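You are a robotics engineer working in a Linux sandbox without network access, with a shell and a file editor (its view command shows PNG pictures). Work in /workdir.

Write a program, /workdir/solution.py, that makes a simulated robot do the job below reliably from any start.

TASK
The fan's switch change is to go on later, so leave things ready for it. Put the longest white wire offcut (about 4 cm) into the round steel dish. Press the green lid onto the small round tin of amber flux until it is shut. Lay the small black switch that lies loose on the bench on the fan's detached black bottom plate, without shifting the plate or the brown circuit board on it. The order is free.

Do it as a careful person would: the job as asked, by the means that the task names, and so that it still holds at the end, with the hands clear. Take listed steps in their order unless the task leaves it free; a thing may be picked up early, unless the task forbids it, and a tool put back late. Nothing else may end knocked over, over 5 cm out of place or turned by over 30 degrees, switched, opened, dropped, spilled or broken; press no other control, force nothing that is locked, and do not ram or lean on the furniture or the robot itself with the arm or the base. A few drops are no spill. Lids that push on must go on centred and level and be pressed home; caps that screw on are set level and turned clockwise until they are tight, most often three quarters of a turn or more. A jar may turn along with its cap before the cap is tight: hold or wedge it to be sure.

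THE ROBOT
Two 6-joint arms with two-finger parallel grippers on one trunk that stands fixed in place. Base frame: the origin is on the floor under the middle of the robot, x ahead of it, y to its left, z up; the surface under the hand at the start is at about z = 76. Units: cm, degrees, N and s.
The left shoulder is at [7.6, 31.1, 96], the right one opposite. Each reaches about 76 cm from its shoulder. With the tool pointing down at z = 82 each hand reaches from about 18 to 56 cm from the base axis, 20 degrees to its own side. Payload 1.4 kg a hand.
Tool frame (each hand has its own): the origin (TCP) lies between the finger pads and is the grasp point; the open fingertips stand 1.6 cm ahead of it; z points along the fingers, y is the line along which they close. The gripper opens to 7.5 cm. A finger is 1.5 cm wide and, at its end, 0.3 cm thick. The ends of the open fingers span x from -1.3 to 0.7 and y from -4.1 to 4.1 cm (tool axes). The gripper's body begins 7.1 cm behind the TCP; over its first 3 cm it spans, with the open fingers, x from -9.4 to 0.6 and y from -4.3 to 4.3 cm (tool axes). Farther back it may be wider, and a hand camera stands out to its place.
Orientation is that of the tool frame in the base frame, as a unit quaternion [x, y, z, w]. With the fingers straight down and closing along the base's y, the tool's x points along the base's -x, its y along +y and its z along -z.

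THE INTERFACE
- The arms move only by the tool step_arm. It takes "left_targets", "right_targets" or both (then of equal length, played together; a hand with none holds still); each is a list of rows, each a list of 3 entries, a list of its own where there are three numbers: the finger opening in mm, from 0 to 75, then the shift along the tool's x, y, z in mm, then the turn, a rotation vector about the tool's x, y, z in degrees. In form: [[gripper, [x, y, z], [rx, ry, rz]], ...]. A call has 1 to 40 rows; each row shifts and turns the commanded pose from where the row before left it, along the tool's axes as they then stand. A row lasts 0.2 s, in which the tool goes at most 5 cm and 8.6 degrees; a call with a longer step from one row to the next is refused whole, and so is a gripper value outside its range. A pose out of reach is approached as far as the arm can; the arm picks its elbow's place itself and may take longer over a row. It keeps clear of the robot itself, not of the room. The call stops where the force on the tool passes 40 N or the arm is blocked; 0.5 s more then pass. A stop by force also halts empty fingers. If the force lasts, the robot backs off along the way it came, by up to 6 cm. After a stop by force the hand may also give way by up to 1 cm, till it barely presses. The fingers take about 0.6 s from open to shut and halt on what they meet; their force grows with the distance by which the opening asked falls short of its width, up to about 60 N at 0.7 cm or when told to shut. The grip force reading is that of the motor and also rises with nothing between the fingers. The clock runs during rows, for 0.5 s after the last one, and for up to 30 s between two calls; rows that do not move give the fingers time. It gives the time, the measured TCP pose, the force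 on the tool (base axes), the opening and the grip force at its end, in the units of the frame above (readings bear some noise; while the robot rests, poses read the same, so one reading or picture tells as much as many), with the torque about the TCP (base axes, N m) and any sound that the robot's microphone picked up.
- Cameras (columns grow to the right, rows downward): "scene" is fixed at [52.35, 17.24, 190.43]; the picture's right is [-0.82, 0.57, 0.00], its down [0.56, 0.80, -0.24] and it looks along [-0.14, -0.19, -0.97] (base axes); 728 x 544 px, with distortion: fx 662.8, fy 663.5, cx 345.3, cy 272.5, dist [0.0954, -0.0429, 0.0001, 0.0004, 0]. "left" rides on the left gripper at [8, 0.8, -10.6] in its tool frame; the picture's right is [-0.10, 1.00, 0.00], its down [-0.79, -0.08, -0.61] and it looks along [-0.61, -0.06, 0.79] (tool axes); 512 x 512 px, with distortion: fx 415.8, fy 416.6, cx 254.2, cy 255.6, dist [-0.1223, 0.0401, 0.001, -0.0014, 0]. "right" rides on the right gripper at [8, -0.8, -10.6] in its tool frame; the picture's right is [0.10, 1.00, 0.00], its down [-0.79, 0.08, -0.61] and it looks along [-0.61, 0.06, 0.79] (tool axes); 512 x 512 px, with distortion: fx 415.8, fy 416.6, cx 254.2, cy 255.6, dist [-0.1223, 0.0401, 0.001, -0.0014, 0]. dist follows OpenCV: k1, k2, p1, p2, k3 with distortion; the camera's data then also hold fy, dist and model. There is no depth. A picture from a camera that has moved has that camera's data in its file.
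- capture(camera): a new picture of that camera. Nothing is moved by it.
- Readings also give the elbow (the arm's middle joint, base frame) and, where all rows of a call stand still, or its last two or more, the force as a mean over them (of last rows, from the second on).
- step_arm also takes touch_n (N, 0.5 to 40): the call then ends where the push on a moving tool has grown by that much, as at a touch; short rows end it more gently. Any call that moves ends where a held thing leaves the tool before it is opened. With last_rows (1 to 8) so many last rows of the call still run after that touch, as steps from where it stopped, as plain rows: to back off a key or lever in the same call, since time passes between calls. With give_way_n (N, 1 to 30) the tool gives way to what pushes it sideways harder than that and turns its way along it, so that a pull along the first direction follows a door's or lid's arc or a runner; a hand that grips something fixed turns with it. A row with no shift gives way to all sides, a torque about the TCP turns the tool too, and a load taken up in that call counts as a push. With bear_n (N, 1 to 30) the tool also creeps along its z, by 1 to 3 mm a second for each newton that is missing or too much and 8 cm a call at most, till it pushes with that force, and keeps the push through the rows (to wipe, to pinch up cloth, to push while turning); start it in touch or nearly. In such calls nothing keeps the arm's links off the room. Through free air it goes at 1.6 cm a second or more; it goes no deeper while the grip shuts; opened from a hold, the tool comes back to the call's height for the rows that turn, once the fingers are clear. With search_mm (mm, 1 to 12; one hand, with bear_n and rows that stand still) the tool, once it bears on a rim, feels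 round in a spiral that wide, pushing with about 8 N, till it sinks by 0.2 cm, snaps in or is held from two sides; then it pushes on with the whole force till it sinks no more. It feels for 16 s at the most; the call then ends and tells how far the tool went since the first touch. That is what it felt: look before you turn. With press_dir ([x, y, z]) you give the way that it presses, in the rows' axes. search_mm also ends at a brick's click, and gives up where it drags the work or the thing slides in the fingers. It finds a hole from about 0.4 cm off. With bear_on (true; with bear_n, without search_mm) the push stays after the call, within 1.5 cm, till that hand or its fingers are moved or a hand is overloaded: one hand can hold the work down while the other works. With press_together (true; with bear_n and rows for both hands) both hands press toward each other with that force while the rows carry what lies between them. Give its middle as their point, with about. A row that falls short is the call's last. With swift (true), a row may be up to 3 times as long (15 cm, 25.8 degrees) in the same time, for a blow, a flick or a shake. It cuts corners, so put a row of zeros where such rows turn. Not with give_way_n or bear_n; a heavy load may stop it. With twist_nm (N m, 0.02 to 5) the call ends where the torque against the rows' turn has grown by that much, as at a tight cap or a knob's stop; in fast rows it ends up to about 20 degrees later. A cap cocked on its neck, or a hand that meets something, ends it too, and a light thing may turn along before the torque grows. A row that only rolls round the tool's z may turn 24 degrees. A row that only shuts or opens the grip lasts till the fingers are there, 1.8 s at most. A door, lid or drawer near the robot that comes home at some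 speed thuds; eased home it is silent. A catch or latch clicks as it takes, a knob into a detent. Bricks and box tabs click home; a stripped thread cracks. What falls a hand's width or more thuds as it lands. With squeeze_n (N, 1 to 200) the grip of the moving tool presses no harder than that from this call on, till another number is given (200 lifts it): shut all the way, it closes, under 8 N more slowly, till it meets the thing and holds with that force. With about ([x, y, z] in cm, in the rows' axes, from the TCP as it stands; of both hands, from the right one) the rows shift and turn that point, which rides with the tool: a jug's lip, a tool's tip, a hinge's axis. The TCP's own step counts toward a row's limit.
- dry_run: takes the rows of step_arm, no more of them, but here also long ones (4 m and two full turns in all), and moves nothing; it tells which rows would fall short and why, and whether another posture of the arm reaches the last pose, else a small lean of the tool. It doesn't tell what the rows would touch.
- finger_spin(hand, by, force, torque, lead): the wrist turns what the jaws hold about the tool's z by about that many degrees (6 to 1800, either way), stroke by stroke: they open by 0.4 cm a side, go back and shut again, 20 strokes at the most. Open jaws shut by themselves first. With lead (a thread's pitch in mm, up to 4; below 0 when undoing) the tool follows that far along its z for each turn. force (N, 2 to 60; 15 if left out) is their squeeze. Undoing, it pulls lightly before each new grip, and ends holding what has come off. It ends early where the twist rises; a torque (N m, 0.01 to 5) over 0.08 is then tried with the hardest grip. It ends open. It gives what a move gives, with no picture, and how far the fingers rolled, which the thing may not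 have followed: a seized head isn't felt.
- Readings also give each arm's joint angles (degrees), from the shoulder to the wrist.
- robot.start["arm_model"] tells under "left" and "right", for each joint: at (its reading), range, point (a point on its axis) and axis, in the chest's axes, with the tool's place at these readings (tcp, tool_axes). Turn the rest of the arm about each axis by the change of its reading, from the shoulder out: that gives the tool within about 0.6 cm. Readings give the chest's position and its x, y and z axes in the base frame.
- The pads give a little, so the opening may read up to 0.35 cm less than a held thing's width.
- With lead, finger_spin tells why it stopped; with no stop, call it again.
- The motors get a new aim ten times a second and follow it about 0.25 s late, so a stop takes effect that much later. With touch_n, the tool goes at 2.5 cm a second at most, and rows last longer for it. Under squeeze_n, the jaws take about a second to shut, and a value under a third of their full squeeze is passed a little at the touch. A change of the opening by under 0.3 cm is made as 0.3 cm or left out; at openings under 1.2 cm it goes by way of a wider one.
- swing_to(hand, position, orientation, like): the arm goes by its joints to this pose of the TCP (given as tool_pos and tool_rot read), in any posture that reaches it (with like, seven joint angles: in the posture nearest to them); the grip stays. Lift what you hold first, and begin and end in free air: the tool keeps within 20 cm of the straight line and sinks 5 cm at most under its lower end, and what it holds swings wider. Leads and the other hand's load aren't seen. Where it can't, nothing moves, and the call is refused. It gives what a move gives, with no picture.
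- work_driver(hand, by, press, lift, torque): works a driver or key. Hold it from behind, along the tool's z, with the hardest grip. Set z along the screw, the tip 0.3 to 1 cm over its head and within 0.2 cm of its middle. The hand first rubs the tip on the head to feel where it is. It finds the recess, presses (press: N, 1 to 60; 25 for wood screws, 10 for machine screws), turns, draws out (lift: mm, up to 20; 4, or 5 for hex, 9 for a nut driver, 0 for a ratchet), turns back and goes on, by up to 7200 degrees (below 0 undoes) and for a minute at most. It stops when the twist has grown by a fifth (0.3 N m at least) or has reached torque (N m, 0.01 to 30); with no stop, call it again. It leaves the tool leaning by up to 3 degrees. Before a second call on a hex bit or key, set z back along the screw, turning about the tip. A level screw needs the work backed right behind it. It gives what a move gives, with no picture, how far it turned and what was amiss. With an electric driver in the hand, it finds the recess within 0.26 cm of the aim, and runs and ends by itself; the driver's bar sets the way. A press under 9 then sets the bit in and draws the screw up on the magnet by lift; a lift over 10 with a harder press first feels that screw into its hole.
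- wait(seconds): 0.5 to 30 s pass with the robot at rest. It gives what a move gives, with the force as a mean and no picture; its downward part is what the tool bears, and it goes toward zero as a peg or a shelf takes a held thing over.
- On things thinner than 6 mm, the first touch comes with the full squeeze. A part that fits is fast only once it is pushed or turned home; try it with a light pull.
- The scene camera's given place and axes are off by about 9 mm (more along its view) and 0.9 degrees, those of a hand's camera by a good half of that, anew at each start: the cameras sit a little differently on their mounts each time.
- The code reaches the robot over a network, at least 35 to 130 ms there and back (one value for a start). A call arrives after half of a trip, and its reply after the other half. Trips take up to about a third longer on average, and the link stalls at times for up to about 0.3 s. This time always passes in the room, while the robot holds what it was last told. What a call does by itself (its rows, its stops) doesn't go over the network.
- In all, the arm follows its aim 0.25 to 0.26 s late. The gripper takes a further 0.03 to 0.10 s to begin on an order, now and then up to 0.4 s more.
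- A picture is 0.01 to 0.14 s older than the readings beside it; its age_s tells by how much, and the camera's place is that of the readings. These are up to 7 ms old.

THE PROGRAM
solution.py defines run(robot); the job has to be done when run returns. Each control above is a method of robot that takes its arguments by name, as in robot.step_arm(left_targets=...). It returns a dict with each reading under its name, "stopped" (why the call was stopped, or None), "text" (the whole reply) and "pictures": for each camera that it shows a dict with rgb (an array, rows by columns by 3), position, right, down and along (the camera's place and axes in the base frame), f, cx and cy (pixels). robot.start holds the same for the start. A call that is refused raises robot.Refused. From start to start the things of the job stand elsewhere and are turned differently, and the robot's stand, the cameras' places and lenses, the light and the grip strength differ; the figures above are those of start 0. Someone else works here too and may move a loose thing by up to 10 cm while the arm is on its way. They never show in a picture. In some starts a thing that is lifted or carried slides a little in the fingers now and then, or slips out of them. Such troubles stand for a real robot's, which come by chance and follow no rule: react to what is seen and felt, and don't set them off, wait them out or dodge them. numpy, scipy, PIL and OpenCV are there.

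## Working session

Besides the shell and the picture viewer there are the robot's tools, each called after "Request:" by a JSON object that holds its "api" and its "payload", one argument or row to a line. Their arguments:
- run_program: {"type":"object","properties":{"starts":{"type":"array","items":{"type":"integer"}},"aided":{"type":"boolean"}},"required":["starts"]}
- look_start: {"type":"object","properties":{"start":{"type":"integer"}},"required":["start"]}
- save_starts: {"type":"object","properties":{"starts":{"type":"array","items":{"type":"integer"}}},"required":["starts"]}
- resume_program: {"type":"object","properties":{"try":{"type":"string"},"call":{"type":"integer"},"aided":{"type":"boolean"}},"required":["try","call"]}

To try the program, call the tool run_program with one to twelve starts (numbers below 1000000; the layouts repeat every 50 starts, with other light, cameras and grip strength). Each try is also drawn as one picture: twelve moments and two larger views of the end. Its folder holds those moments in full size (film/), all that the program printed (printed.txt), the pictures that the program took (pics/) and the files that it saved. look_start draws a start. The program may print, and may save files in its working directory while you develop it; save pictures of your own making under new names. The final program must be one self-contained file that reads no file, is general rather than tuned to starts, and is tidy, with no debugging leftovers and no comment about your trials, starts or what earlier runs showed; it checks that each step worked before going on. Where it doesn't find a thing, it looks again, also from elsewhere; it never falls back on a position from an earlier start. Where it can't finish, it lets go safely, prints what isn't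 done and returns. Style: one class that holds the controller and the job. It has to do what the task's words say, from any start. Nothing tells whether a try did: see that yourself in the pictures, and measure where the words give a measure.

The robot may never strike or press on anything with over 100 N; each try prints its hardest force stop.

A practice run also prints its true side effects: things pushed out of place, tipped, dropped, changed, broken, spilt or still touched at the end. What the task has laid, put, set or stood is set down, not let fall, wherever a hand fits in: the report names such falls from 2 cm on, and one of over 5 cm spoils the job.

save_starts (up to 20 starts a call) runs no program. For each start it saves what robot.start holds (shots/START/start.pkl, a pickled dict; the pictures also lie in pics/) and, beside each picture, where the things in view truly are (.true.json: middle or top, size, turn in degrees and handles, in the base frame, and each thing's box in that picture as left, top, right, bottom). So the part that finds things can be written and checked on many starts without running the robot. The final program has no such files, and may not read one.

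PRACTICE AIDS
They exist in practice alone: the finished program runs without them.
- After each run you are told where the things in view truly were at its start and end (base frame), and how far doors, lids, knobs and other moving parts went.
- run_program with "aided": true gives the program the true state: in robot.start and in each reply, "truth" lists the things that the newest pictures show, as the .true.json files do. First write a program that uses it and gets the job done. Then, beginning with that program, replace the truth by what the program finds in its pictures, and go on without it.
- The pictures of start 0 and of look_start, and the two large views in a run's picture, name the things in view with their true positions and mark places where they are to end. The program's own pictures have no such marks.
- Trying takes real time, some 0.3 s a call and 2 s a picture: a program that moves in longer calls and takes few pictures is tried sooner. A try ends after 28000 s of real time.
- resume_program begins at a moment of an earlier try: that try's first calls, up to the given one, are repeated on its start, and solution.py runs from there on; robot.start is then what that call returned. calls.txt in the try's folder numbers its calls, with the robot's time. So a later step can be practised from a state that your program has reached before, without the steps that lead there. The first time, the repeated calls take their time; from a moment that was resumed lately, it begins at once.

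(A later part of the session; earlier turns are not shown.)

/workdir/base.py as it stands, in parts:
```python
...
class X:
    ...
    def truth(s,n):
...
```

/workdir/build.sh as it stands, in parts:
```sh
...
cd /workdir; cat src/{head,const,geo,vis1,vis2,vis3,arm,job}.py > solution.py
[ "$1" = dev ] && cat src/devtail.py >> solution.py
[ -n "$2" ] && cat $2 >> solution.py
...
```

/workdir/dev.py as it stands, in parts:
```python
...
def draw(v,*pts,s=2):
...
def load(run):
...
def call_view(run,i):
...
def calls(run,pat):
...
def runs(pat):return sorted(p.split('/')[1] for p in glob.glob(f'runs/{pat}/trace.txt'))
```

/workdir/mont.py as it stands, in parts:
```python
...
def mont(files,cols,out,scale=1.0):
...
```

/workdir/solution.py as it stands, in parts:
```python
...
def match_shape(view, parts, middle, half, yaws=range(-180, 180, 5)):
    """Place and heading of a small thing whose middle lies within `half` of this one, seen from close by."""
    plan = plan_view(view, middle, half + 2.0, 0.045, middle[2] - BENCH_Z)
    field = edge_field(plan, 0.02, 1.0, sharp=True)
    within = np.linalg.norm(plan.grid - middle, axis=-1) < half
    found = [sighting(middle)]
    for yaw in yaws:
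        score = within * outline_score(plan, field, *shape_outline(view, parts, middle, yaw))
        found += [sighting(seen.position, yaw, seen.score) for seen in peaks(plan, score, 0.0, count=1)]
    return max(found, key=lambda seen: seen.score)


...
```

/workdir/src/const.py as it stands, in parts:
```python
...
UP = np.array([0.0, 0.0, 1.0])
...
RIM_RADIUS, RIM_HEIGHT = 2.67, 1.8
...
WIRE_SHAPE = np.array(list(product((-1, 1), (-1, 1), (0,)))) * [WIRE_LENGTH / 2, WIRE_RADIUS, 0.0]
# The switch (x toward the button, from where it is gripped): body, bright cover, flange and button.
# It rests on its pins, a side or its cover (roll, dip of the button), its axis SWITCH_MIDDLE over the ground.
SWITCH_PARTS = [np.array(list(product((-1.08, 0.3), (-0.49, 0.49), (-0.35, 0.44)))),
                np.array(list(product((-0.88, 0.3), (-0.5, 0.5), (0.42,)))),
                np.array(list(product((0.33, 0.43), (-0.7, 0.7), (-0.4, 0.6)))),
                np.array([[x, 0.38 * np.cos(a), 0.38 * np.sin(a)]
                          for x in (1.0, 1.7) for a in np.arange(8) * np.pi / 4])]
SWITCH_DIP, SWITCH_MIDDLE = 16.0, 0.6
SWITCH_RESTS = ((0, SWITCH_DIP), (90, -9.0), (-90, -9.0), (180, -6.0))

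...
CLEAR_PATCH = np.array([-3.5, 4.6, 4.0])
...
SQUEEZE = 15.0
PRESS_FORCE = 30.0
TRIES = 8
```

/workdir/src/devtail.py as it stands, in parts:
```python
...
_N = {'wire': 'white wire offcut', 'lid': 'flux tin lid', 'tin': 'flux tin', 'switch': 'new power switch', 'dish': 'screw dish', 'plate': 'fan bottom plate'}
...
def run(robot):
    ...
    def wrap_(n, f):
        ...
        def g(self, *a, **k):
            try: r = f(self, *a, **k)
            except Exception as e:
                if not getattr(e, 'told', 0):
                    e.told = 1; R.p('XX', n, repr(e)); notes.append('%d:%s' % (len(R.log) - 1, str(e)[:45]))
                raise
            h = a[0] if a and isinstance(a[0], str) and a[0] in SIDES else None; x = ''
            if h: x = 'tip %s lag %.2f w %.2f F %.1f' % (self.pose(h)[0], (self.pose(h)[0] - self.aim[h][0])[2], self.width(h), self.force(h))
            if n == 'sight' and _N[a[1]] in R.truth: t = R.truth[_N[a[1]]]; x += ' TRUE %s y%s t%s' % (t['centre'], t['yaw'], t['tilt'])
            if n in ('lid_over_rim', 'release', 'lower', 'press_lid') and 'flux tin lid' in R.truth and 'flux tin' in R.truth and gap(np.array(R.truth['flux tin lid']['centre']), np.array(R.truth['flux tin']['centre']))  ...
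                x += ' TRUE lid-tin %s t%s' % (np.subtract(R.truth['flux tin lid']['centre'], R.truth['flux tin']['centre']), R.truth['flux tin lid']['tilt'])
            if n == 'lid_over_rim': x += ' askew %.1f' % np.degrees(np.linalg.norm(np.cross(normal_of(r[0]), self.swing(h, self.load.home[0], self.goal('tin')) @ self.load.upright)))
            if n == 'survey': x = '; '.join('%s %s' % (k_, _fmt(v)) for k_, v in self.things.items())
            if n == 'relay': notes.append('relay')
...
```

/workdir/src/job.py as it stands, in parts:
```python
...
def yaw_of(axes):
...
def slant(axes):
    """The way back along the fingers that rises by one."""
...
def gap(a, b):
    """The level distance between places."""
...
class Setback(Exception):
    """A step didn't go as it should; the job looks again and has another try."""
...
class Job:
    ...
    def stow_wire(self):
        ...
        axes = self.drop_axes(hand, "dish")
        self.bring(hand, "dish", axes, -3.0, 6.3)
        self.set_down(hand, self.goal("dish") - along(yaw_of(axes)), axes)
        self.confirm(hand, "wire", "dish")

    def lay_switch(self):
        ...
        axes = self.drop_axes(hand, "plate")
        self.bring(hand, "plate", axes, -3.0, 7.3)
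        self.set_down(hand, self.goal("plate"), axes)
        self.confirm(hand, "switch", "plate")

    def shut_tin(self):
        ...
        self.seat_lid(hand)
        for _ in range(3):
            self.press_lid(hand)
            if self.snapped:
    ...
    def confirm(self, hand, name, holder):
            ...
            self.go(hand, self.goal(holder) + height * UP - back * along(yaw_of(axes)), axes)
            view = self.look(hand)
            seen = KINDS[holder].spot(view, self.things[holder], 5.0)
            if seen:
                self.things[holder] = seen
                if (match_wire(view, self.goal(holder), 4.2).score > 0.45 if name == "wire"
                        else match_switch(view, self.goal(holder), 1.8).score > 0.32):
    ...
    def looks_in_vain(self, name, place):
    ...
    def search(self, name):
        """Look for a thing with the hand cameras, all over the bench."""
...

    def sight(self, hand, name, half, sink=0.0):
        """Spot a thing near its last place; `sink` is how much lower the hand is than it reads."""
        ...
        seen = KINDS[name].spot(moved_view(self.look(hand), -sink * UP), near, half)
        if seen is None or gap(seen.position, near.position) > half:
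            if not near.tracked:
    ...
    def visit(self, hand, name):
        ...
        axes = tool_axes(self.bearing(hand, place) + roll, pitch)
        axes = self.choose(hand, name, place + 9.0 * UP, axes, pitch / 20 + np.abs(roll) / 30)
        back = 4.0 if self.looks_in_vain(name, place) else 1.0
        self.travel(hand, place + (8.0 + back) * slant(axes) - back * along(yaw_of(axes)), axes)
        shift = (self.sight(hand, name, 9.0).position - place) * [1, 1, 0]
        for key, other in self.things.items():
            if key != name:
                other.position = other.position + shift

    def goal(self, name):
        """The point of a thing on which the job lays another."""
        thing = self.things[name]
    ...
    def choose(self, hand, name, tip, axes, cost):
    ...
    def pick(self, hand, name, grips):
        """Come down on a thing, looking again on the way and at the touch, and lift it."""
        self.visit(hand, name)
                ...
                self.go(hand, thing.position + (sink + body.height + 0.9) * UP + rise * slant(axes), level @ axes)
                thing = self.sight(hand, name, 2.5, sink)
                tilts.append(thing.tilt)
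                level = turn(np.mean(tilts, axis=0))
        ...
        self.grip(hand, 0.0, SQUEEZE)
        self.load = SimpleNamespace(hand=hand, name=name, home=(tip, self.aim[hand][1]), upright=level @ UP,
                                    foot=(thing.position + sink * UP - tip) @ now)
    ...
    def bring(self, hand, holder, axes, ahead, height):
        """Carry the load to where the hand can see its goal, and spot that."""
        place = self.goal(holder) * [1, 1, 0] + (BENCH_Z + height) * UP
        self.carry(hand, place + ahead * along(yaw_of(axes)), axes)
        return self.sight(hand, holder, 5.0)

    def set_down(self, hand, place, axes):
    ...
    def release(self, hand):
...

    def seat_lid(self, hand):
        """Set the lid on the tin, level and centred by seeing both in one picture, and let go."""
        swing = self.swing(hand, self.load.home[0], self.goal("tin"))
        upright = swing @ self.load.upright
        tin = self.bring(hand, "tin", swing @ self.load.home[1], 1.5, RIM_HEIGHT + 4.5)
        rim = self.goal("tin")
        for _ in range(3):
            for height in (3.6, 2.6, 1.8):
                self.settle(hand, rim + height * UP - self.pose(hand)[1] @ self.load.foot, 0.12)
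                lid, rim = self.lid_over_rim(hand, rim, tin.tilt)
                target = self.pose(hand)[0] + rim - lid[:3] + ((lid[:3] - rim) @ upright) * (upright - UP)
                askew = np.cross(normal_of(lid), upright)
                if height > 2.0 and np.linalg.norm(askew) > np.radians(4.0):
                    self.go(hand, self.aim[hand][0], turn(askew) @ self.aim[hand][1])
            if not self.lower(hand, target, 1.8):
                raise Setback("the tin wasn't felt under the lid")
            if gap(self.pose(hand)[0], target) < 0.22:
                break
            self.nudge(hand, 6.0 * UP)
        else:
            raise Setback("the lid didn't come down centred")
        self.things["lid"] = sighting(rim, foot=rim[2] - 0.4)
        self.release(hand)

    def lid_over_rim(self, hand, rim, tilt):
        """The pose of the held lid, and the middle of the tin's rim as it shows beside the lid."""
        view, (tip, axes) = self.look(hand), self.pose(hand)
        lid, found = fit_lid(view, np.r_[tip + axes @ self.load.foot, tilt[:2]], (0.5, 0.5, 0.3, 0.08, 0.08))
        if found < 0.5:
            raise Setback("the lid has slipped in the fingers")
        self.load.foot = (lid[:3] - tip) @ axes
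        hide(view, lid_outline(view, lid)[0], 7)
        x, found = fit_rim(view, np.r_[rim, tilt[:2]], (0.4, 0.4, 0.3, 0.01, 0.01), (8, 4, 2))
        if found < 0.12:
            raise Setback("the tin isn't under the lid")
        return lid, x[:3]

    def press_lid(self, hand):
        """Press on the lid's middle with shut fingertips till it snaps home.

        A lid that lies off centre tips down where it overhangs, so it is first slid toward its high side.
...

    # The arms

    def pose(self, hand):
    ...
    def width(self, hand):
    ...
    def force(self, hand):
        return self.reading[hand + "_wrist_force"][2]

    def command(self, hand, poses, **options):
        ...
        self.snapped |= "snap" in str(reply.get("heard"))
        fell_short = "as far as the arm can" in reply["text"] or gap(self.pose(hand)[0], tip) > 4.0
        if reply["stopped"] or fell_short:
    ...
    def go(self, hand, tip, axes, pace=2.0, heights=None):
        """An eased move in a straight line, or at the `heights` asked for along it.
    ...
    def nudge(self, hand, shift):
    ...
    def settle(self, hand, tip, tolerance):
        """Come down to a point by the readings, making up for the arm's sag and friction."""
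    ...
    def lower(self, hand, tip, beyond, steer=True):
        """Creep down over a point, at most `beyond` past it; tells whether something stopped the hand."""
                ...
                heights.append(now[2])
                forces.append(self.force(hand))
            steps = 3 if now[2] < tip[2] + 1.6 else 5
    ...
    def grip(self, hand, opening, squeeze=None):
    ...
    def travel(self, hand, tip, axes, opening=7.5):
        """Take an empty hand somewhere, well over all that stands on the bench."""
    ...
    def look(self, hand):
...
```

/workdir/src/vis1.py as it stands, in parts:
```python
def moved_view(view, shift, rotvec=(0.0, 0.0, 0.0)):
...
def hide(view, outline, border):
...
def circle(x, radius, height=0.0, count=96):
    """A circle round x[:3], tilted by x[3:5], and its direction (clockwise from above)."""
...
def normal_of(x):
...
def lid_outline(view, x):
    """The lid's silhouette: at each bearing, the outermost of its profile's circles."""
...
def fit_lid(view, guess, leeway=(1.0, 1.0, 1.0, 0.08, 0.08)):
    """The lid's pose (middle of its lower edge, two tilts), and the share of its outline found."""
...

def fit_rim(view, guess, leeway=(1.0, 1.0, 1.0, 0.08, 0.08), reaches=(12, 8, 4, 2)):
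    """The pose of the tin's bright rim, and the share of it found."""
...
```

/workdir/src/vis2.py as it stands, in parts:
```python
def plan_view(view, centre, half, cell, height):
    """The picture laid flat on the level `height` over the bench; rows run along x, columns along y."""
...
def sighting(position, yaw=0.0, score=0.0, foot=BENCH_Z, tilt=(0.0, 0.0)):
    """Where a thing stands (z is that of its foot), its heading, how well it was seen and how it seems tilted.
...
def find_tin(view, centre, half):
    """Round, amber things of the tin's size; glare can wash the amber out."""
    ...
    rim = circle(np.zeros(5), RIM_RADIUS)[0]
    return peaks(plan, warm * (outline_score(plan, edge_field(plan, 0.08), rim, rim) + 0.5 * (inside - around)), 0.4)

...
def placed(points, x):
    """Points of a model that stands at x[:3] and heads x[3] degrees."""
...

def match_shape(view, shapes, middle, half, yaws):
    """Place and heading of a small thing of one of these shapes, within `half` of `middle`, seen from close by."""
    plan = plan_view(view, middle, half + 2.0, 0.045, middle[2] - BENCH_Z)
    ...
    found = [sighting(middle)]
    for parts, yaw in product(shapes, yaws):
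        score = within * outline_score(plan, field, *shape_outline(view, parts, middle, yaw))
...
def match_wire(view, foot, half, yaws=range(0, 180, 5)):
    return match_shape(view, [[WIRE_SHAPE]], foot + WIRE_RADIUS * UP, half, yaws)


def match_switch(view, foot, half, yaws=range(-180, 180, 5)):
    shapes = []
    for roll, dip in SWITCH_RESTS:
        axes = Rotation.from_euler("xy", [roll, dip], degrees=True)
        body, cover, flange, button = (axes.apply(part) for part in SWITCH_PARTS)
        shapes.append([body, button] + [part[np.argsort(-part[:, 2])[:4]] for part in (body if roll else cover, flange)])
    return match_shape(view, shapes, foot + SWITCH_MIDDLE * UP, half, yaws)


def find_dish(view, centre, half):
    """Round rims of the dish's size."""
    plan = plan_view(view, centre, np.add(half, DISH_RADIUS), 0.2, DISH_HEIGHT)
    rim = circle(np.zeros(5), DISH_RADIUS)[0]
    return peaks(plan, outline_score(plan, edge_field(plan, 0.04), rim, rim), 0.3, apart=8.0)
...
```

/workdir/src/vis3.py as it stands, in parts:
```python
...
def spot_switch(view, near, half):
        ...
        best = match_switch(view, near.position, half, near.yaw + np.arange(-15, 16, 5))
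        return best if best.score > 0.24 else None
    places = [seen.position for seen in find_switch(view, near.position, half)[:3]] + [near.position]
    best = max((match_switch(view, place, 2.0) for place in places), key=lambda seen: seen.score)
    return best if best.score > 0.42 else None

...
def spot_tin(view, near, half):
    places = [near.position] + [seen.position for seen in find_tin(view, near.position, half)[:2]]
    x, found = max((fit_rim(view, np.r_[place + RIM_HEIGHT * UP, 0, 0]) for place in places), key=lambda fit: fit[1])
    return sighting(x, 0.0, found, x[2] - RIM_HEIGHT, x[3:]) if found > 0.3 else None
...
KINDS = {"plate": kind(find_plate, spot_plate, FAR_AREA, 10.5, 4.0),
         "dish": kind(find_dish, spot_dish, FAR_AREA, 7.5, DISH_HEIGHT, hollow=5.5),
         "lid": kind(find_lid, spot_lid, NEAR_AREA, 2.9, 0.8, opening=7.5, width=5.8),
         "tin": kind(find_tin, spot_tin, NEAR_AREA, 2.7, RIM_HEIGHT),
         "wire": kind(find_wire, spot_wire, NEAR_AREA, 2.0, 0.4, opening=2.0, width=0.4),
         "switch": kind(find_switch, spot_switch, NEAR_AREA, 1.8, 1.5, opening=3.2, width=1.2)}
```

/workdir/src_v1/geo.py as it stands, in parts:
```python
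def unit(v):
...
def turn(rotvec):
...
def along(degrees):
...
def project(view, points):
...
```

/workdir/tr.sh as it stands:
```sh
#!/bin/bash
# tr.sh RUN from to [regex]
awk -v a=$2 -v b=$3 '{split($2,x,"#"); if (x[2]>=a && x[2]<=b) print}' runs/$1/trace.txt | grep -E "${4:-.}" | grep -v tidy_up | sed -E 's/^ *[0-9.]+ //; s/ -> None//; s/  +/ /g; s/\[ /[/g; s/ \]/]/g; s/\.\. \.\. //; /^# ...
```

```bash
cd /workdir && ./tr.sh 013_start17 150 210 "lid|tin|XX|lower|release|!!" 270 | grep -v "survey"; rm -f v/*.png; cat > t20.py <<'E'
from dev import *
def nums(s): return np.array([float(x) for x in re.findall(r'-?\d+\.?\d*(?:e-?\d+)?',s)])
ims=[draw(call_view('013_start17',88),s=1)[:400]]
for run,sel in [('013_start17',slice(0,3)),('013_start5',slice(1,3))]:
  for i,l in calls(run,'lid_over_rim (left|right)')[sel]:
    a=re.findall(r'\[([^\]]*)\]',l); rim0,tilt,lid,rim=map(nums,a[:4]); v=call_view(run,i)
    ims.append(draw(v,lid_outline(v,lid)[0][::2],project(v,circle(np.r_[rim,tilt[:2]],RIM_RADIUS)[0])[::2],s=2)[130:530,256:768])
mont(ims,3,'v/a.png')
E
python3 t20.py
```

```text
#153 choose right lid [41. -4.2 85.] -> <36,10,-0>
#156 sight right lid 9.00 -> [40.65 -3.28 76.29] y0 s1.00 t[0.8 -1.73] tip [39.24 -5.75 85.54] lag 0.54 w 7.50 F 2.3 TRUE [40.4, -4.5, 76.4] y38.0 t0
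#156 choose right lid [40.65 -3.28 76.29] -> <38,0,0>
#158 sight right lid 2.50 0.00 -> [40.33 -3.37 76.01] y0 s1.00 t[0.35 -0.83] tip [40.88 -3.3 84.31] lag 0.32 w 7.50 F -1.5 TRUE [40.4, -4.5, 76.4] y38.0 t0
#160 sight right lid 2.50 0.00 -> [40.27 -3.36 76.05] y0 s1.00 t[0.13 -0.31] tip [40.72 -3.23 80.32] lag 0.51 w 7.50 F 0.9 TRUE [40.4, -4.5, 76.4] y38.0 t0
#162 sight right lid 2.50 0.00 -> [40.19 -3.41 76.01] y0 s0.96 t[-0.56 -1.27] tip [40.66 -3.17 78.42] lag 0.67 w 7.50 F 1.3 TRUE [40.4, -4.5, 76.4] y38.0 t0
#173 lower right [40.19 -3.41 76.01] 1.50 -> True tip [40.2 -3.39 76.11] lag 1.11 w 7.50 F 5.4
#174 sight right lid 2.50 0.09 -> [40.11 -3.51 75.94] y0 s0.91 t[0.97 -1.13] tip [40.2 -3.39 76.11] lag 1.11 w 7.50 F 5.4 TRUE [40.4, -4.5, 76.4] y38.0 t0
#178 pick right lid .. tip [39.97 -3.55 78.45] lag -0.72 w 5.71 F -1.4
#180 sight right tin 5.00 -> [28.94 2.53 76.54] y0 s0.32 t[-9.84 -16.89] tip [30.65 3.15 81.44] lag -0.86 w 5.71 F -2.4 TRUE [29.3, 1.5, 76.9] y-48.0 t0
#183 lid_over_rim right [28.94 2.53 78.34] [-0.17 -0.29 0.] -> [28.97 2.67 81.43 -0. -0.01] [28.9 2.5 78.58] tip [29.05 2.74 81.68] lag -0.62 w 5.71 F -0.8 TRUE lid-tin [0.2 0. 4.8] t2 askew 0.3
#185 lid_over_rim right [28.9 2.5 78.58] [-0.17 -0.29 0.] -> [28.89 2.59 81.36 -0. -0.01] [28.85 2.41 78.8] tip [28.96 2.65 81.62] lag -0.51 w 5.71 F -1.3 TRUE lid-tin [0.1 0. 4.7] t2 askew 0.3
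#187 lid_over_rim right [28.85 2.41 78.8] [-0.17 -0.29 0.] -> [28.77 2.44 80.84 -0. -0.02] [28.8 2.25 79.17] tip [28.85 2.51 81.1] lag -0.50 w 5.71 F -0.2 TRUE lid-tin [0. -0.2 4.2] t1 askew 0.4
#206 lower right [28.86 2.31 79.43] 1.80 -> True tip [28.91 2.37 78.04] lag 1.19 w 5.71 F 5.8 TRUE lid-tin [-0.1 -0.3 1.3] t0
#209 release right tip [28.47 1.7 80.65] lag -0.70 w 7.10 F -1.7 TRUE lid-tin [-0.4 -0.6 1.1] t12
#209 seat_lid right tip [28.47 1.7 80.65] lag -0.70 w 7.10 F -1.7
#210 sight right lid 2.50 -> [28.28 2.2 77.9] y0 s0.99 t[7.88 -2.19] tip [28.47 1.7 80.65] lag -0.70 w 7.10 F -1.7 TRUE [28.7, 1.0, 78.0] y57.0 t12
```

View /workdir/v/a.png

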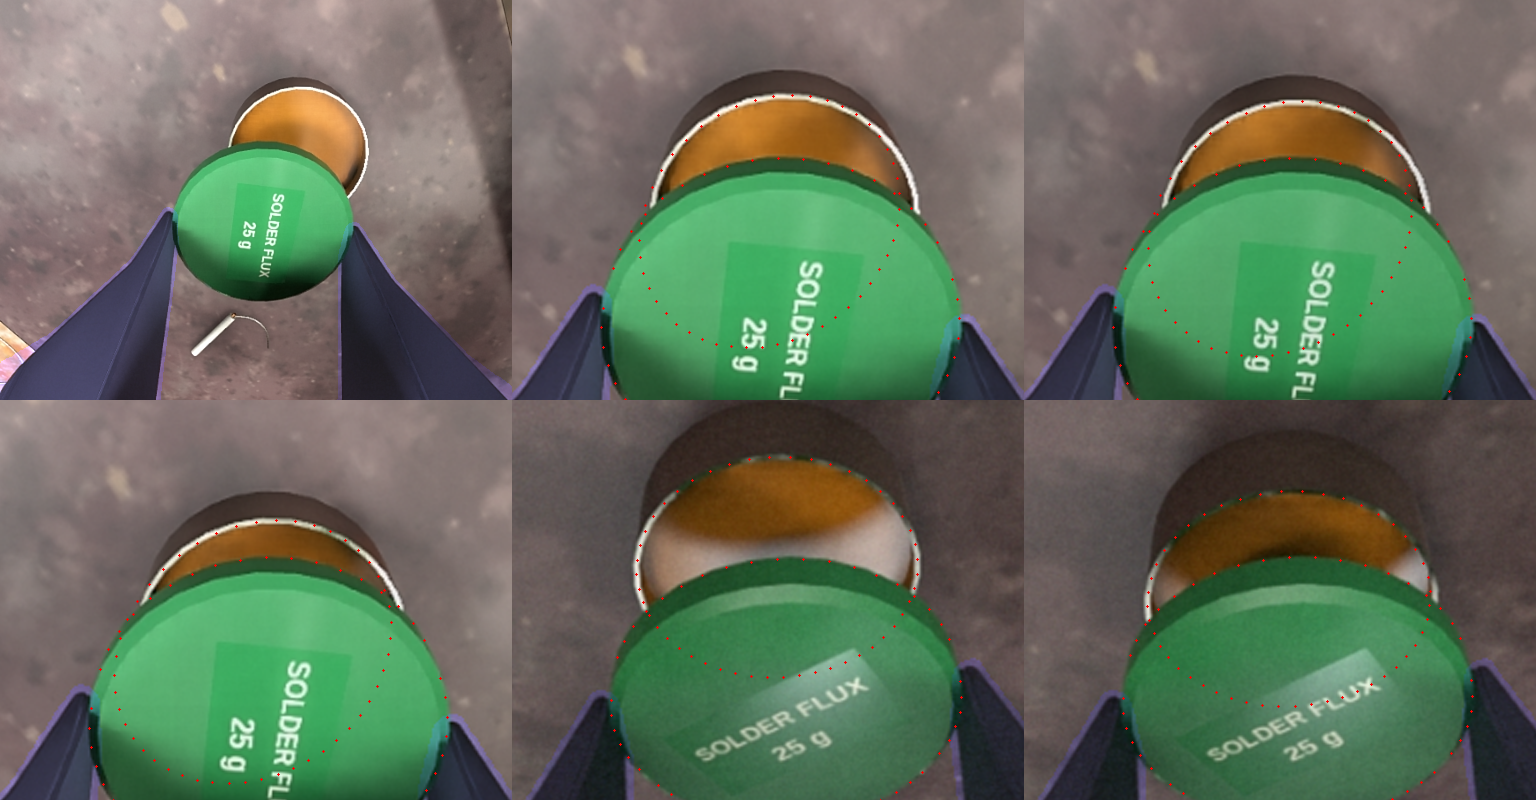

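```bash
cd /workdir
python3 - <<'E'
from dev import *
for run in runs('01[03]*')+runs('009*'):
    L=pickle.load(open(f'runs/{run}/log.pkl','rb'))
    for i,(n,k,r) in enumerate(L):
        if 'snap' in str(r.get('heard')):
            h=[x for x in k if 'targets' in x][0].split('_')[0]; print(run[2:],L[i-1][2].get(h+'_wrist_force'),r[h+'_wrist_force'],end='; ')
E
cat > t27.py <<'E'
from dev import *
def nums(s): return np.array([float(x) for x in re.findall(r'-?\d+\.?\d*(?:e-?\d+)?',s)])
S=[]
for run in runs('01[03]*'):
    tilts=[];seq=None
    for i,l in calls(run,r'lid_over_rim (left|right)|sight \w+ (tin|lid)|carry \w+ \[.*82.3'):
        if 'sight' in l and ' lid 2.50' in l and seq is None or 'sight' in l and ' lid 2.50' in l and seq[3]: tilts.append(np.radians(nums(re.search(r' t\[([^\]]*)\]',l).group(1)))); lastv=i
        if re.search(r'sight \w+ tin',l):
            v=call_view(run,i); v0=call_view(run,lastv); sw=turn(np.radians(yaw_of(v.R)-yaw_of(v0.R))*UP)
            seq=(run,v,sw@np.r_[np.mean(tilts[-4:],0),0],[]); S.append(seq)
        if 'lid_over_rim' in l:
            a=re.findall(r'\[([^\]]*)\]',l); seq[3].append((call_view(run,i),nums(a[2]),nums(a[5])))
pickle.dump(S,open('/tmp/seq.pkl','wb')); print(len(S))
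E
python3 t27.py
cat > t28.py <<'E'
from dev import *
import copy
S=pickle.load(open('/tmp/seq.pkl','rb'))
def past(v,guess,tilt):
    v=copy.deepcopy(v); lid,f=fit_lid(v,np.r_[guess,tilt[:2]],(0.5,0.5,0.3,0.08,0.08)); hide(v,lid_outline(v,lid)[0],7); return v,lid
P=[]
for run,v,tilt,looks in S:
    foot=(looks[0][1][:3]-looks[0][0].tip)@looks[0][0].R
    v,lid=past(v,v.tip+v.R@foot,tilt); c=np.array(v.T['flux tin']['centre'])*[1,1,0]+[0,0,76]
    plan=plan_view(v,c,8.0,0.2,RIM_HEIGHT); C=find_tin(v,c,5.0)
    x,f=max((fit_rim(v,np.r_[s.position+RIM_HEIGHT*UP,tilt[:2]],(1,1,.6,.01,.01)) for s in C[:2]+[sighting(c)]),key=lambda a:a[1])
    print(run,'cand',[round(s.score,2) for s in C],'found %.2f'%f,'z %.2f'%x[2],np.degrees(tilt[:2]),np.degrees(x[3:]))
    P.append((x,[(*past(w,l[:3],tilt),t) for w,l,t in looks]))
for zs in [(.3,.3,.3),(.05,.02,.02),(.02,.02,.02),(.01,.01,.01),(.3,.01,.01),(.3,.3,.01)]:
    E=[]
    for x,looks in P:
        rim=x[:3]; up=normal_of(x)
        for (v,lid,true),z in zip(looks,zs):
            rim=fit_rim(v,np.r_[rim,x[3:]],(.4,.4,z,.002,.002),(8,4,2))[0][:3]
        d=lid[:3]-rim; h=d@up; e=d-h*up-true*[1,1,0]; yaw=yaw_of(v.R); E.append([h-(true[2]-1.3),e@along(yaw),e@along(yaw+90)])
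    print(zs,np.mean(E,0),np.std(E,0),np.abs(E).max(0))
E
sed -i 's/(inside - around)), 0.4)/(inside - around)), 0.25)/' src/vis2.py; python3 t28.py
```

```text
0_start10 [-3.6, 1.1, 32.7] [-3.0, -1.0, 34.2]; 0_start11 [0.8, -2.1, 6.0] [-0.1, -0.2, 4.9]; 0_start3 [0.5, 0.0, 15.6] [-1.1, -0.5, 22.2]; 0_start4 [0.8, 0.0, 14.5] [-2.2, 0.9, 16.2]; 0_start5 [-1.9, 0.2, 9.2] [-5.2, 1.0, 15.4]; 0_start9 [1.3, 2.5, 15.0] [-0.2, 1.0, 14.3]; 3_start12 [-3.6, -7.4, 14.7] [-3.6, -7.0, 15.6]; 3_start13 [-4.1, -5.3, 13.6] [-4.0, -4.8, 14.3]; 3_start14 [1.9, 3.0, 14.1] [0.8, 3.7, 15.3]; 3_start16 [4.2, 4.2, 4.1] [5.7, 4.8, 4.4]; 3_start17 [0.1, 4.9, 14.8] [-1.1, 3.4, 15.3]; 3_start18 [1.1, -5.6, 14.0] [0.2, -3.2, 15.8]; 3_start19 [1.3, -0.5, 18.6] [-0.1, -0.8, 20.3]; 3_start5 [0.8, 0.4, 15.1] [-1.0, 0.5, 18.0]; 9_start0 [0.8, 0.5, 7.6] [-0.8, -0.5, 10.1]; 9_start1 [-2.5, 5.3, 17.6] [-3.8, 4.5, 16.5]; 9_start4 [1.0, -0.1, 5.5] [-0.4, -0.1, 4.8]; 9_start5 [-2.5, -0.1, 10.7] [-2.8, 1.1, 14.8]; 9_start6 [-1.9, 1.3, 24.8] [-2.9, 1.1, 23.9]; 9_start7 [2.8, 6.8, 13.6] [0.7, 3.5, 14.0]; 9_start8 [4.4, 5.2, 14.8] [2.4, 3.4, 15.1]; 19
010_start10 cand [0.67] found 0.56 z 77.70 [2.77 1.06] [2.79 1.  ]
010_start10 cand [0.72] found 0.65 z 77.66 [ 2.2  -0.09] [ 2.39 -0.05]
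010_start10 cand [0.7] found 0.57 z 77.67 [ 1.88 -0.1 ] [ 2.06 -0.08]
010_start10 cand [0.74] found 0.60 z 77.67 [ 1.88 -0.24] [ 2.16 -0.24]
010_start11 cand [0.77] found 0.55 z 77.66 [ 1.57 -0.36] [ 1.65 -0.46]
010_start3 cand [0.86] found 0.71 z 77.45 [-1.61 -2.47] [-1.32 -2.43]
010_start4 cand [0.77] found 0.66 z 77.55 [-2.13 -1.31] [-2.09 -1.43]
010_start5 cand [0.72] found 0.73 z 77.50 [-0.93  0.  ] [-0.39  0.06]
010_start9 cand [0.87] found 0.81 z 77.86 [2.49 0.62] [3.2  0.47]
013_start12 cand [0.77] found 0.68 z 78.40 [-0.02  1.14] [1.28 1.76]
013_start13 cand [0.79] found 0.70 z 77.71 [-2.47  2.03] [-1.92  1.56]
013_start14 cand [0.71] found 0.68 z 77.49 [ 0.09 -2.97] [ 1.14 -3.35]
013_start16 cand [0.73] found 0.64 z 77.67 [0.12 2.  ] [0.4  1.54]
013_start17 cand [0.67] found 0.57 z 77.89 [ 0.45 -0.79] [ 1.24 -0.79]
013_start17 cand [0.67] found 0.58 z 77.90 [ 1.24 -1.41] [ 1.77 -1.3 ]
013_start18 cand [0.76] found 0.50 z 77.93 [ 0.93 -0.79] [ 0.98 -0.91]
013_start19 cand [0.71] found 0.61 z 77.90 [-1.95  1.1 ] [-1.47  1.26]
013_start5 cand [0.77] found 0.78 z 77.48 [-0.83  0.04] [-0.28  0.06]
013_start5 cand [0.67] found 0.60 z 77.50 [0.53 1.03] [0.8  0.79]
(0.3, 0.3, 0.3) [ 0.03 -0.03 -0.  ] [0.13 0.08 0.04] [0.32 0.21 0.07]
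(0.05, 0.02, 0.02) [-0.03 -0.   -0.  ] [0.11 0.07 0.04] [0.26 0.19 0.07]
(0.02, 0.02, 0.02) [-0.03 -0.   -0.  ] [0.11 0.07 0.04] [0.25 0.18 0.07]
(0.01, 0.01, 0.01) [-0.04 -0.   -0.  ] [0.12 0.08 0.04] [0.24 0.17 0.06]
(0.3, 0.01, 0.01) [-0.01 -0.01 -0.  ] [0.11 0.08 0.04] [0.28 0.19 0.07]
(0.3, 0.3, 0.01) [ 0.   -0.02 -0.  ] [0.11 0.08 0.04] [0.3  0.2  0.07]
```

```bash
cd /workdir && sed -i 's/(inside - around)), 0.25)/(inside - around)), 0.4)/' src/vis2.py && python3 - <<'E'
def sub(f,a,b):
    s=open(f).read(); assert s.count(a)==1,(f,a,s.count(a)); open(f,'w').write(s.replace(a,b))
def span(f,a,b,new):
    s=open(f).read(); i=s.index(a); j=s.index(b,i); open(f,'w').write(s[:i]+new+s[j:])
V='src/vis2.py'
sub(V,'def match_shape(view, shapes, middle, half, yaws):\n    """Place and heading of a small thing of one of these shapes, within `half` of `middle`, seen from close by."""',
 'def match_shape(view, parts, middle, half, yaws):\n    """Place and heading of a small thing whose middle lies within `half` of this one, seen from close by."""')
sub(V,'for parts, yaw in product(shapes, yaws):','for yaw in yaws:')
sub(V,'[[WIRE_SHAPE]]','[WIRE_SHAPE]')
span(V,'def match_switch','def find_dish','''def match_switch(view, foot, half, yaws=range(-180, 180, 5)):
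    """The best match among the ways in which the switch can rest."""
    found = []
    for roll, dip, weight in SWITCH_RESTS:
        axes = Rotation.from_euler("xy", [roll, dip], degrees=True)
        body, cover, flange, button = (axes.apply(part) for part in SWITCH_PARTS)
        tops = [part[np.argsort(-part[:, 2])[:4]] for part in (body if roll else cover, flange)]
        found.append(match_shape(view, [body, button] + tops, foot + SWITCH_MIDDLE * UP, half, yaws))
        found[-1].score *= weight
    return max(found, key=lambda seen: seen.score)


''')
sub('src/const.py','((0, SWITCH_DIP), (90, -9.0), (-90, -9.0), (180, -6.0))','((0, SWITCH_DIP, 1.0), (90, -9.0, 0.92), (-90, -9.0, 0.92), (180, -6.0, 0.88))')
sub('src/const.py','# It rests on its pins, a side or its cover (roll, dip of the button), its axis SWITCH_MIDDLE over the ground.','# It rests on its pins, a side or its cover (roll, dip of the button, how much such a match counts),\n# with its axis SWITCH_MIDDLE over the ground.')
sub('src/const.py','PRESS_FORCE = 30.0','PRESS_FORCE = 33.0')
W='src/vis3.py'
sub(W,'best.score > 0.24','best.score > 0.28'); sub(W,'best.score > 0.42','best.score > 0.38')
sub(W,'''    x, found = max((fit_rim(view, np.r_[place + RIM_HEIGHT * UP, 0, 0]) for place in places), key=lambda fit: fit[1])''',
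'''    fits = [fit_rim(view, np.r_[place + RIM_HEIGHT * UP, near.tilt[:2]], (1.0, 1.0, 0.6, 0.01, 0.01), (12, 8, 4, 2))
            for place in places]
    x, found = max(fits, key=lambda fit: fit[1])''')
sub('src/vis1.py','def fit_rim(view, guess, leeway=(1.0, 1.0, 1.0, 0.08, 0.08), reaches=(12, 8, 4, 2)):','def fit_rim(view, guess, leeway, reaches):')
J='src/job.py'
sub(J,'''        self.bring(hand, "dish", axes, -3.0, 6.3)
''','''        self.bring(hand, "dish", axes, -3.0, 6.3)
        self.sight("dish", self.look(hand), 5.0)
''')
sub(J,'''        self.bring(hand, "plate", axes, -3.0, 7.3)
''','''        self.bring(hand, "plate", axes, -3.0, 7.3)
        self.sight("plate", self.look(hand), 5.0)
''')
sub(J,'''"""Carry the load to where the hand can see its goal, and spot that."""''','''"""Carry the load to where the hand can see its goal."""''')
sub(J,'''        return self.sight(hand, holder, 5.0)
''','')
sub(J,'4.2).score > 0.45','4.2).score > 0.34')
sub(J,'''        for _ in range(3):
            self.press_lid(hand)''','''        for _ in range(2):
            self.press_lid(hand)''')
span(J,'    def sight(','        if seen is None or','''    def sight(self, name, view, half):
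        """Spot a thing in a hand's view, within `half` of its last place."""
        near = self.things[name]
        seen = KINDS[name].spot(view, near, half)
''')
span(J,'        axes = self.choose(hand, name, place + 9.0','        for key, other in self.things.items():\n            if key != name','''        back = 4.0 if self.looks_in_vain(name, place) else 1.0
        try:
            axes = self.choose(hand, name, place + 9.0 * UP, axes, pitch / 20 + np.abs(roll) / 30)
            self.travel(hand, place + (8.0 + back) * slant(axes) - back * along(yaw_of(axes)), axes)
        except Setback:
            self.misses[name].append(place)
            raise
        shift = (self.sight(name, self.look(hand), 9.0).position - place) * [1, 1, 0]
''')
sub(J,'''"""Come down on a thing, looking again on the way and at the touch, and lift it."""''','''"""Come down on a thing, looking again on the way, and lift it.

        The touch of the bench tells by how much the hand is lower than it reads (`sink`), which corrects the last look.
        """''')
sub(J,'''                thing = self.sight(hand, name, 2.5, sink)
                tilts''','''                view = self.look(hand)
                thing = self.sight(name, moved_view(view, -sink * UP), 2.5)
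                tilts''')
sub(J,'''            thing = self.sight(hand, name, 2.5, sink)
''','''            thing = self.sight(name, moved_view(view, -sink * UP), 2.5)
''')
sub(J,'upright=level @ UP,','tilt=np.mean(tilts, axis=0),')
span(J,'    def seat_lid','    # The arms','''    def seat_lid(self, hand):
        """Set the lid on the tin, level and centred by seeing both in one picture, and let go."""
        swing = self.swing(hand, self.load.home[0], self.goal("tin"))
        self.things["tin"].tilt = swing @ self.load.tilt
        self.bring(hand, "tin", swing @ self.load.home[1], 2.0, RIM_HEIGHT + 5.0)
        tin = self.sight("tin", self.look_past_lid(hand)[0], 5.0)
        rim, upright = self.goal("tin"), turn(tin.tilt) @ UP
        for _ in range(3):
            for height in (3.6, 2.6, 1.8):
                self.settle(hand, rim + height * UP - self.pose(hand)[1] @ self.load.foot, 0.12)
                lid, rim = self.lid_over_rim(hand, rim)
                target = self.pose(hand)[0] + rim - lid[:3] + ((lid[:3] - rim) @ upright) * (upright - UP)
                askew = np.cross(normal_of(lid), upright)
                if height > 2.0 and np.linalg.norm(askew) > np.radians(4.0):
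                    self.go(hand, self.aim[hand][0], turn(askew) @ self.aim[hand][1])
            if not self.lower(hand, target, 1.8):
                raise Setback("the tin wasn't felt under the lid")
            if gap(self.pose(hand)[0], target) < 0.2:
                break
            self.nudge(hand, 6.0 * UP)
        else:
            raise Setback("the lid didn't come down centred")
        self.things["lid"] = sighting(rim, foot=rim[2] - 0.4)
        self.release(hand)

    def look_past_lid(self, hand):
        """A view in which the held lid is masked, and the lid's pose."""
        view, (tip, axes) = self.look(hand), self.pose(hand)
        guess = np.r_[tip + axes @ self.load.foot, self.things["tin"].tilt[:2]]
        lid, found = fit_lid(view, guess, (0.5, 0.5, 0.3, 0.08, 0.08))
        if found < 0.5:
            raise Setback("the lid has slipped in the fingers")
        self.load.foot = (lid[:3] - tip) @ axes
        hide(view, lid_outline(view, lid)[0], 7)
        return view, lid

    def lid_over_rim(self, hand, rim):
        """The pose of the held lid, and the middle of the tin's rim as it shows beside the lid."""
        view, lid = self.look_past_lid(hand)
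        x, found = fit_rim(view, np.r_[rim, self.things["tin"].tilt[:2]], (0.4, 0.4, 0.04, 0.002, 0.002), (8, 4, 2))
        if found < 0.12:
            raise Setback("the tin isn't under the lid")
        return lid, x[:3]

    def press_lid(self, hand):
        """Press on the lid's middle with shut fingertips till it snaps home.

        A lid that lies off centre tips down where it overhangs, so it is also pushed toward its high side.
        """
        lid, axes = self.sight("lid", self.look(hand), 2.5), self.aim[hand][1]
        top = lid.position + KINDS["lid"].height * UP - axes @ [0.3, 0.0, 0.0]
        uphill = np.cross(UP, lid.tilt - self.things["tin"].tilt)
        tipped = np.linalg.norm(uphill) > np.radians(5.0)
        self.nudge(hand, 2.0 * UP)
        self.grip(hand, 0.0, 2 * SQUEEZE)
        self.go(hand, top + 1.2 * UP, axes)
        self.lower(hand, top, 1.5)
        centred = self.pose(hand)[0] + (0.6 * unit(uphill) if tipped else 0.0)
        try:
            for depth in [0.0] * (4 if tipped else 0) + [0.35] * 34:
                if self.snapped or np.linalg.norm(self.force(hand)) > PRESS_FORCE:
                    break
                self.nudge(hand, 0.6 * (centred - self.pose(hand)[0]) * [1, 1, 0] - depth * UP)
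        finally:
            self.go(hand, self.pose(hand)[0], axes, pace=1.0)
            self.nudge(hand, 3.5 * UP)

''')
sub(J,'return self.reading[hand + "_wrist_force"][2]','return self.reading[hand + "_wrist_force"]')
sub(J,'forces.append(self.force(hand))','forces.append(self.force(hand)[2])')
sub(J,'gap(self.pose(hand)[0], tip) > 4.0','gap(self.pose(hand)[0], tip) > 7.0')
D='src/devtail.py'
sub(D,"self.width(h), self.force(h))","self.width(h), self.force(h)[2])")
sub(D,"if n == 'sight' and _N[a[1]] in R.truth: t = R.truth[_N[a[1]]];","if n == 'sight' and _N[a[0]] in R.truth: t = R.truth[_N[a[0]]];")
sub(D,"self.swing(h, self.load.home[0], self.goal('tin')) @ self.load.upright","turn(self.things['tin'].tilt) @ UP")
E
./build.sh dev; cat > t29.py <<'E'
from dev import *
for run in runs('01[03]*'):
    o=[]
    for i,l in calls(run,r'sight \w+ plate')[:1]+calls(run,'match_switch')[:1]:
        v=call_view(run,i)
        if 'plate' in l:
            p=np.array([float(x) for x in re.search(r'-> \[([^\]]*)\]',l).group(1).split()]); y=float(re.search(r'\] y(-?\d+)',l).group(1)); g=placed(CLEAR_PATCH,np.r_[p,y])
        o.append('%.2f'%match_switch(v,g,1.8).score)
    for i,l in calls(run,r'sight \w+ dish')[:1]:
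        v=call_view(run,i); p=np.array([float(x) for x in re.search(r'-> \[([^\]]*)\]',l).group(1).split()]); o.append('dish %.2f'%match_wire(v,p+1.5*UP,4.2).score)
    print(run,*o,end='; ')
E
python3 t29.py
```

```text
010_start10 0.20 0.42 dish 0.40; 010_start11 0.37 0.41 dish 0.44; 010_start3 0.38 0.45 dish 0.44; 010_start4 0.26 0.48 dish 0.51; 010_start5 dish 0.44; 010_start9 0.36 0.50 dish 0.55; 013_start12 0.31 0.44; 013_start13 0.36 0.49 dish 0.41; 013_start14 0.34 0.47 dish 0.42; 013_start16 0.33 0.45 dish 0.40; 013_start17 0.35 0.46 dish 0.41; 013_start18 0.33 0.45 dish 0.36; 013_start19 dish 0.40; 013_start5 0.36 0.48 dish 0.51; 
```

```bash
cd /workdir && ls && wc -l src/*.py && cat build.sh && cat src/head.py src/const.py
```

```text
an1.py
base.py
build.sh
dev.py
e1.py
e2.py
e3.py
ex.py
ex_.py
fing.py
kin.py
lg.py
mont.py
ortho.py
pics
res.py
runs
shots
solution.py
src
src_v1
start0
t1.py
t10.py
t11.py
t12.py
t13.py
t14.py
t15.py
t16.py
t17.py
t18.py
t19.py
t2.py
t20.py
t21.py
t22.py
t23.py
t24.py
t25.py
t26.py
t27.py
t28.py
t29.py
t3.py
t4.py
t5.py
t6.py
t7.py
t8.py
t9.py
tab.py
tr.sh
v
vo.py
   41 src/arm.py
   63 src/const.py
   64 src/devtail.py
  133 src/geo.py
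    6 src/head.py
  612 src/job.py
   76 src/vis1.py
  207 src/vis2.py
   52 src/vis3.py
 1254 total
#!/bin/bash
cd /workdir; cat src/{head,const,geo,vis1,vis2,vis3,arm,job}.py > solution.py
[ "$1" = dev ] && cat src/devtail.py >> solution.py
[ -n "$2" ] && cat $2 >> solution.py
python3 -c "import solution"
from itertools import product
from types import SimpleNamespace

import cv2
import numpy as np
from scipy.spatial.transform import Rotation

BENCH_Z = 76.0
UP = np.array([0.0, 0.0, 1.0])
MIRROR = np.array([1.0, -1.0, 1.0])
SIDES = {"left": 1.0, "right": -1.0}

# The hand, in tool axes (y from a finger's inner face): the fingertips, the outline of a finger as the
# hand's camera sees it, and points that span the bulk of a finger and of the camera's underside.
TIP = np.array([0.0, 0.0, 1.6])
FINGER = np.array([[-3.6, 0.06, -2.1], [-0.66, -0.04, 1.45], [0.5, 0.0, 1.6],
                   [0.62, 0.21, 1.59], [0.72, 0.65, -1.25], [0.85, 1.7, -4.0]])
FINGER_BULK = np.array([[x, y, z]
                        for z, back, thick in ((1.6, -0.7, 0.3), (0.2, -1.9, 0.5), (-1.3, -3.1, 0.7),
                                               (-2.7, -4.3, 1.2), (-4.0, -5.6, 1.7), (-7.1, -9.4, 3.0))
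                        for x in (back, back / 2, 0.8) for y in (0.0, thick)])
CAMERA_BULK = np.array([[x, y, -8.8] for x in (5.5, 10.3) for y in (-3.0, 0.0, 3.0)])

# The lid's profile (radius, height over its lower edge), the tin's rim, the dish and the offcut.
LID_PROFILE = np.array([[2.88, 0.0], [2.88, 0.6], [2.72, 0.8]])
RIM_RADIUS, RIM_HEIGHT = 2.67, 1.8
DISH_RADIUS, DISH_HEIGHT, DISH_FLOOR = 7.4, 4.1, 1.5
WIRE_LENGTH, WIRE_RADIUS = 3.7, 0.22
WIRE_SHAPE = np.array(list(product((-1, 1), (-1, 1), (0,)))) * [WIRE_LENGTH / 2, WIRE_RADIUS, 0.0]

# The switch (x toward the button, from where it is gripped): body, bright cover, flange and button.
# It rests on its pins, a side or its cover (roll, dip of the button, how much such a match counts),
# with its axis SWITCH_MIDDLE over the ground.
SWITCH_PARTS = [np.array(list(product((-1.08, 0.3), (-0.49, 0.49), (-0.35, 0.44)))),
                np.array(list(product((-0.88, 0.3), (-0.5, 0.5), (0.42,)))),
                np.array(list(product((0.33, 0.43), (-0.7, 0.7), (-0.4, 0.6)))),
                np.array([[x, 0.38 * np.cos(a), 0.38 * np.sin(a)]
                          for x in (1.0, 1.7) for a in np.arange(8) * np.pi / 4])]
SWITCH_DIP, SWITCH_MIDDLE = 16.0, 0.6
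SWITCH_RESTS = ((0, SWITCH_DIP, 1.0), (90, -9.0, 0.92), (-90, -9.0, 0.92), (180, -6.0, 0.88))

# The bottom plate in its own axes (z over the bench): its outline where the fan and the board leave it
# free, lines along the board and across the raised housing, the housing's corner with the three vents
# in it, and the clear patch beside them.
PLATE_OUTLINE = np.array([[x, y, 1.2] for x, y in (
    (9.8, -3.0), (9.9, 0.0), (9.65, 4.0), (9.05, 8.1), (4.5, 9.55), (0.0, 10.15),
    (-4.5, 9.6), (-9.1, 8.15), (-9.85, 4.0), (-10.15, 0.0), (-9.7, -4.0), (-8.7, -7.0))])
BOARD_LINE = np.array([[2.0, -4.2, 4.2], [-4.0, -9.0, 4.2]])
HOUSING_LINE = np.array([[-3.5, -3.0, 3.7], [-3.5, 6.0, 3.7]])
HOUSING_CORNER = np.array([[-3.0, 7.6, 4.0], [-7.4, 7.6, 4.0], [-7.4, 2.5, 4.0]])
VENTS = [np.array([[x, y + side, 4.0] for x, side in ((-6.4, -0.16), (-6.4, 0.16), (-7.15, 0.16),
                                                      (-7.15, -0.16), (-6.4, -0.16))])
         for y in (6.1, 5.41, 4.72)]
CLEAR_PATCH = np.array([-3.5, 4.6, 4.0])

# Where to look for small and for large things (middle, half sizes), and what the hands keep clear of:
# the robot's front, and the torch and the sockets (how far to the plate's right they begin, how high).
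NEAR_AREA = (np.array([39.0, 0.0]), np.array([20.0, 40.0]))
FAR_AREA = (np.array([50.0, 0.0]), np.array([22.0, 36.0]))
ROBOT_FRONT, ROBOT_TOP = 15.5, 91.0
CLUTTER = ((20.5, 5.0), (33.0, 11.5))

PARK = np.array([25.0, 48.0, 98.4])
TRAVEL_HEIGHT = 13.0
SQUEEZE = 15.0
PRESS_FORCE = 33.0
TRIES = 8
```

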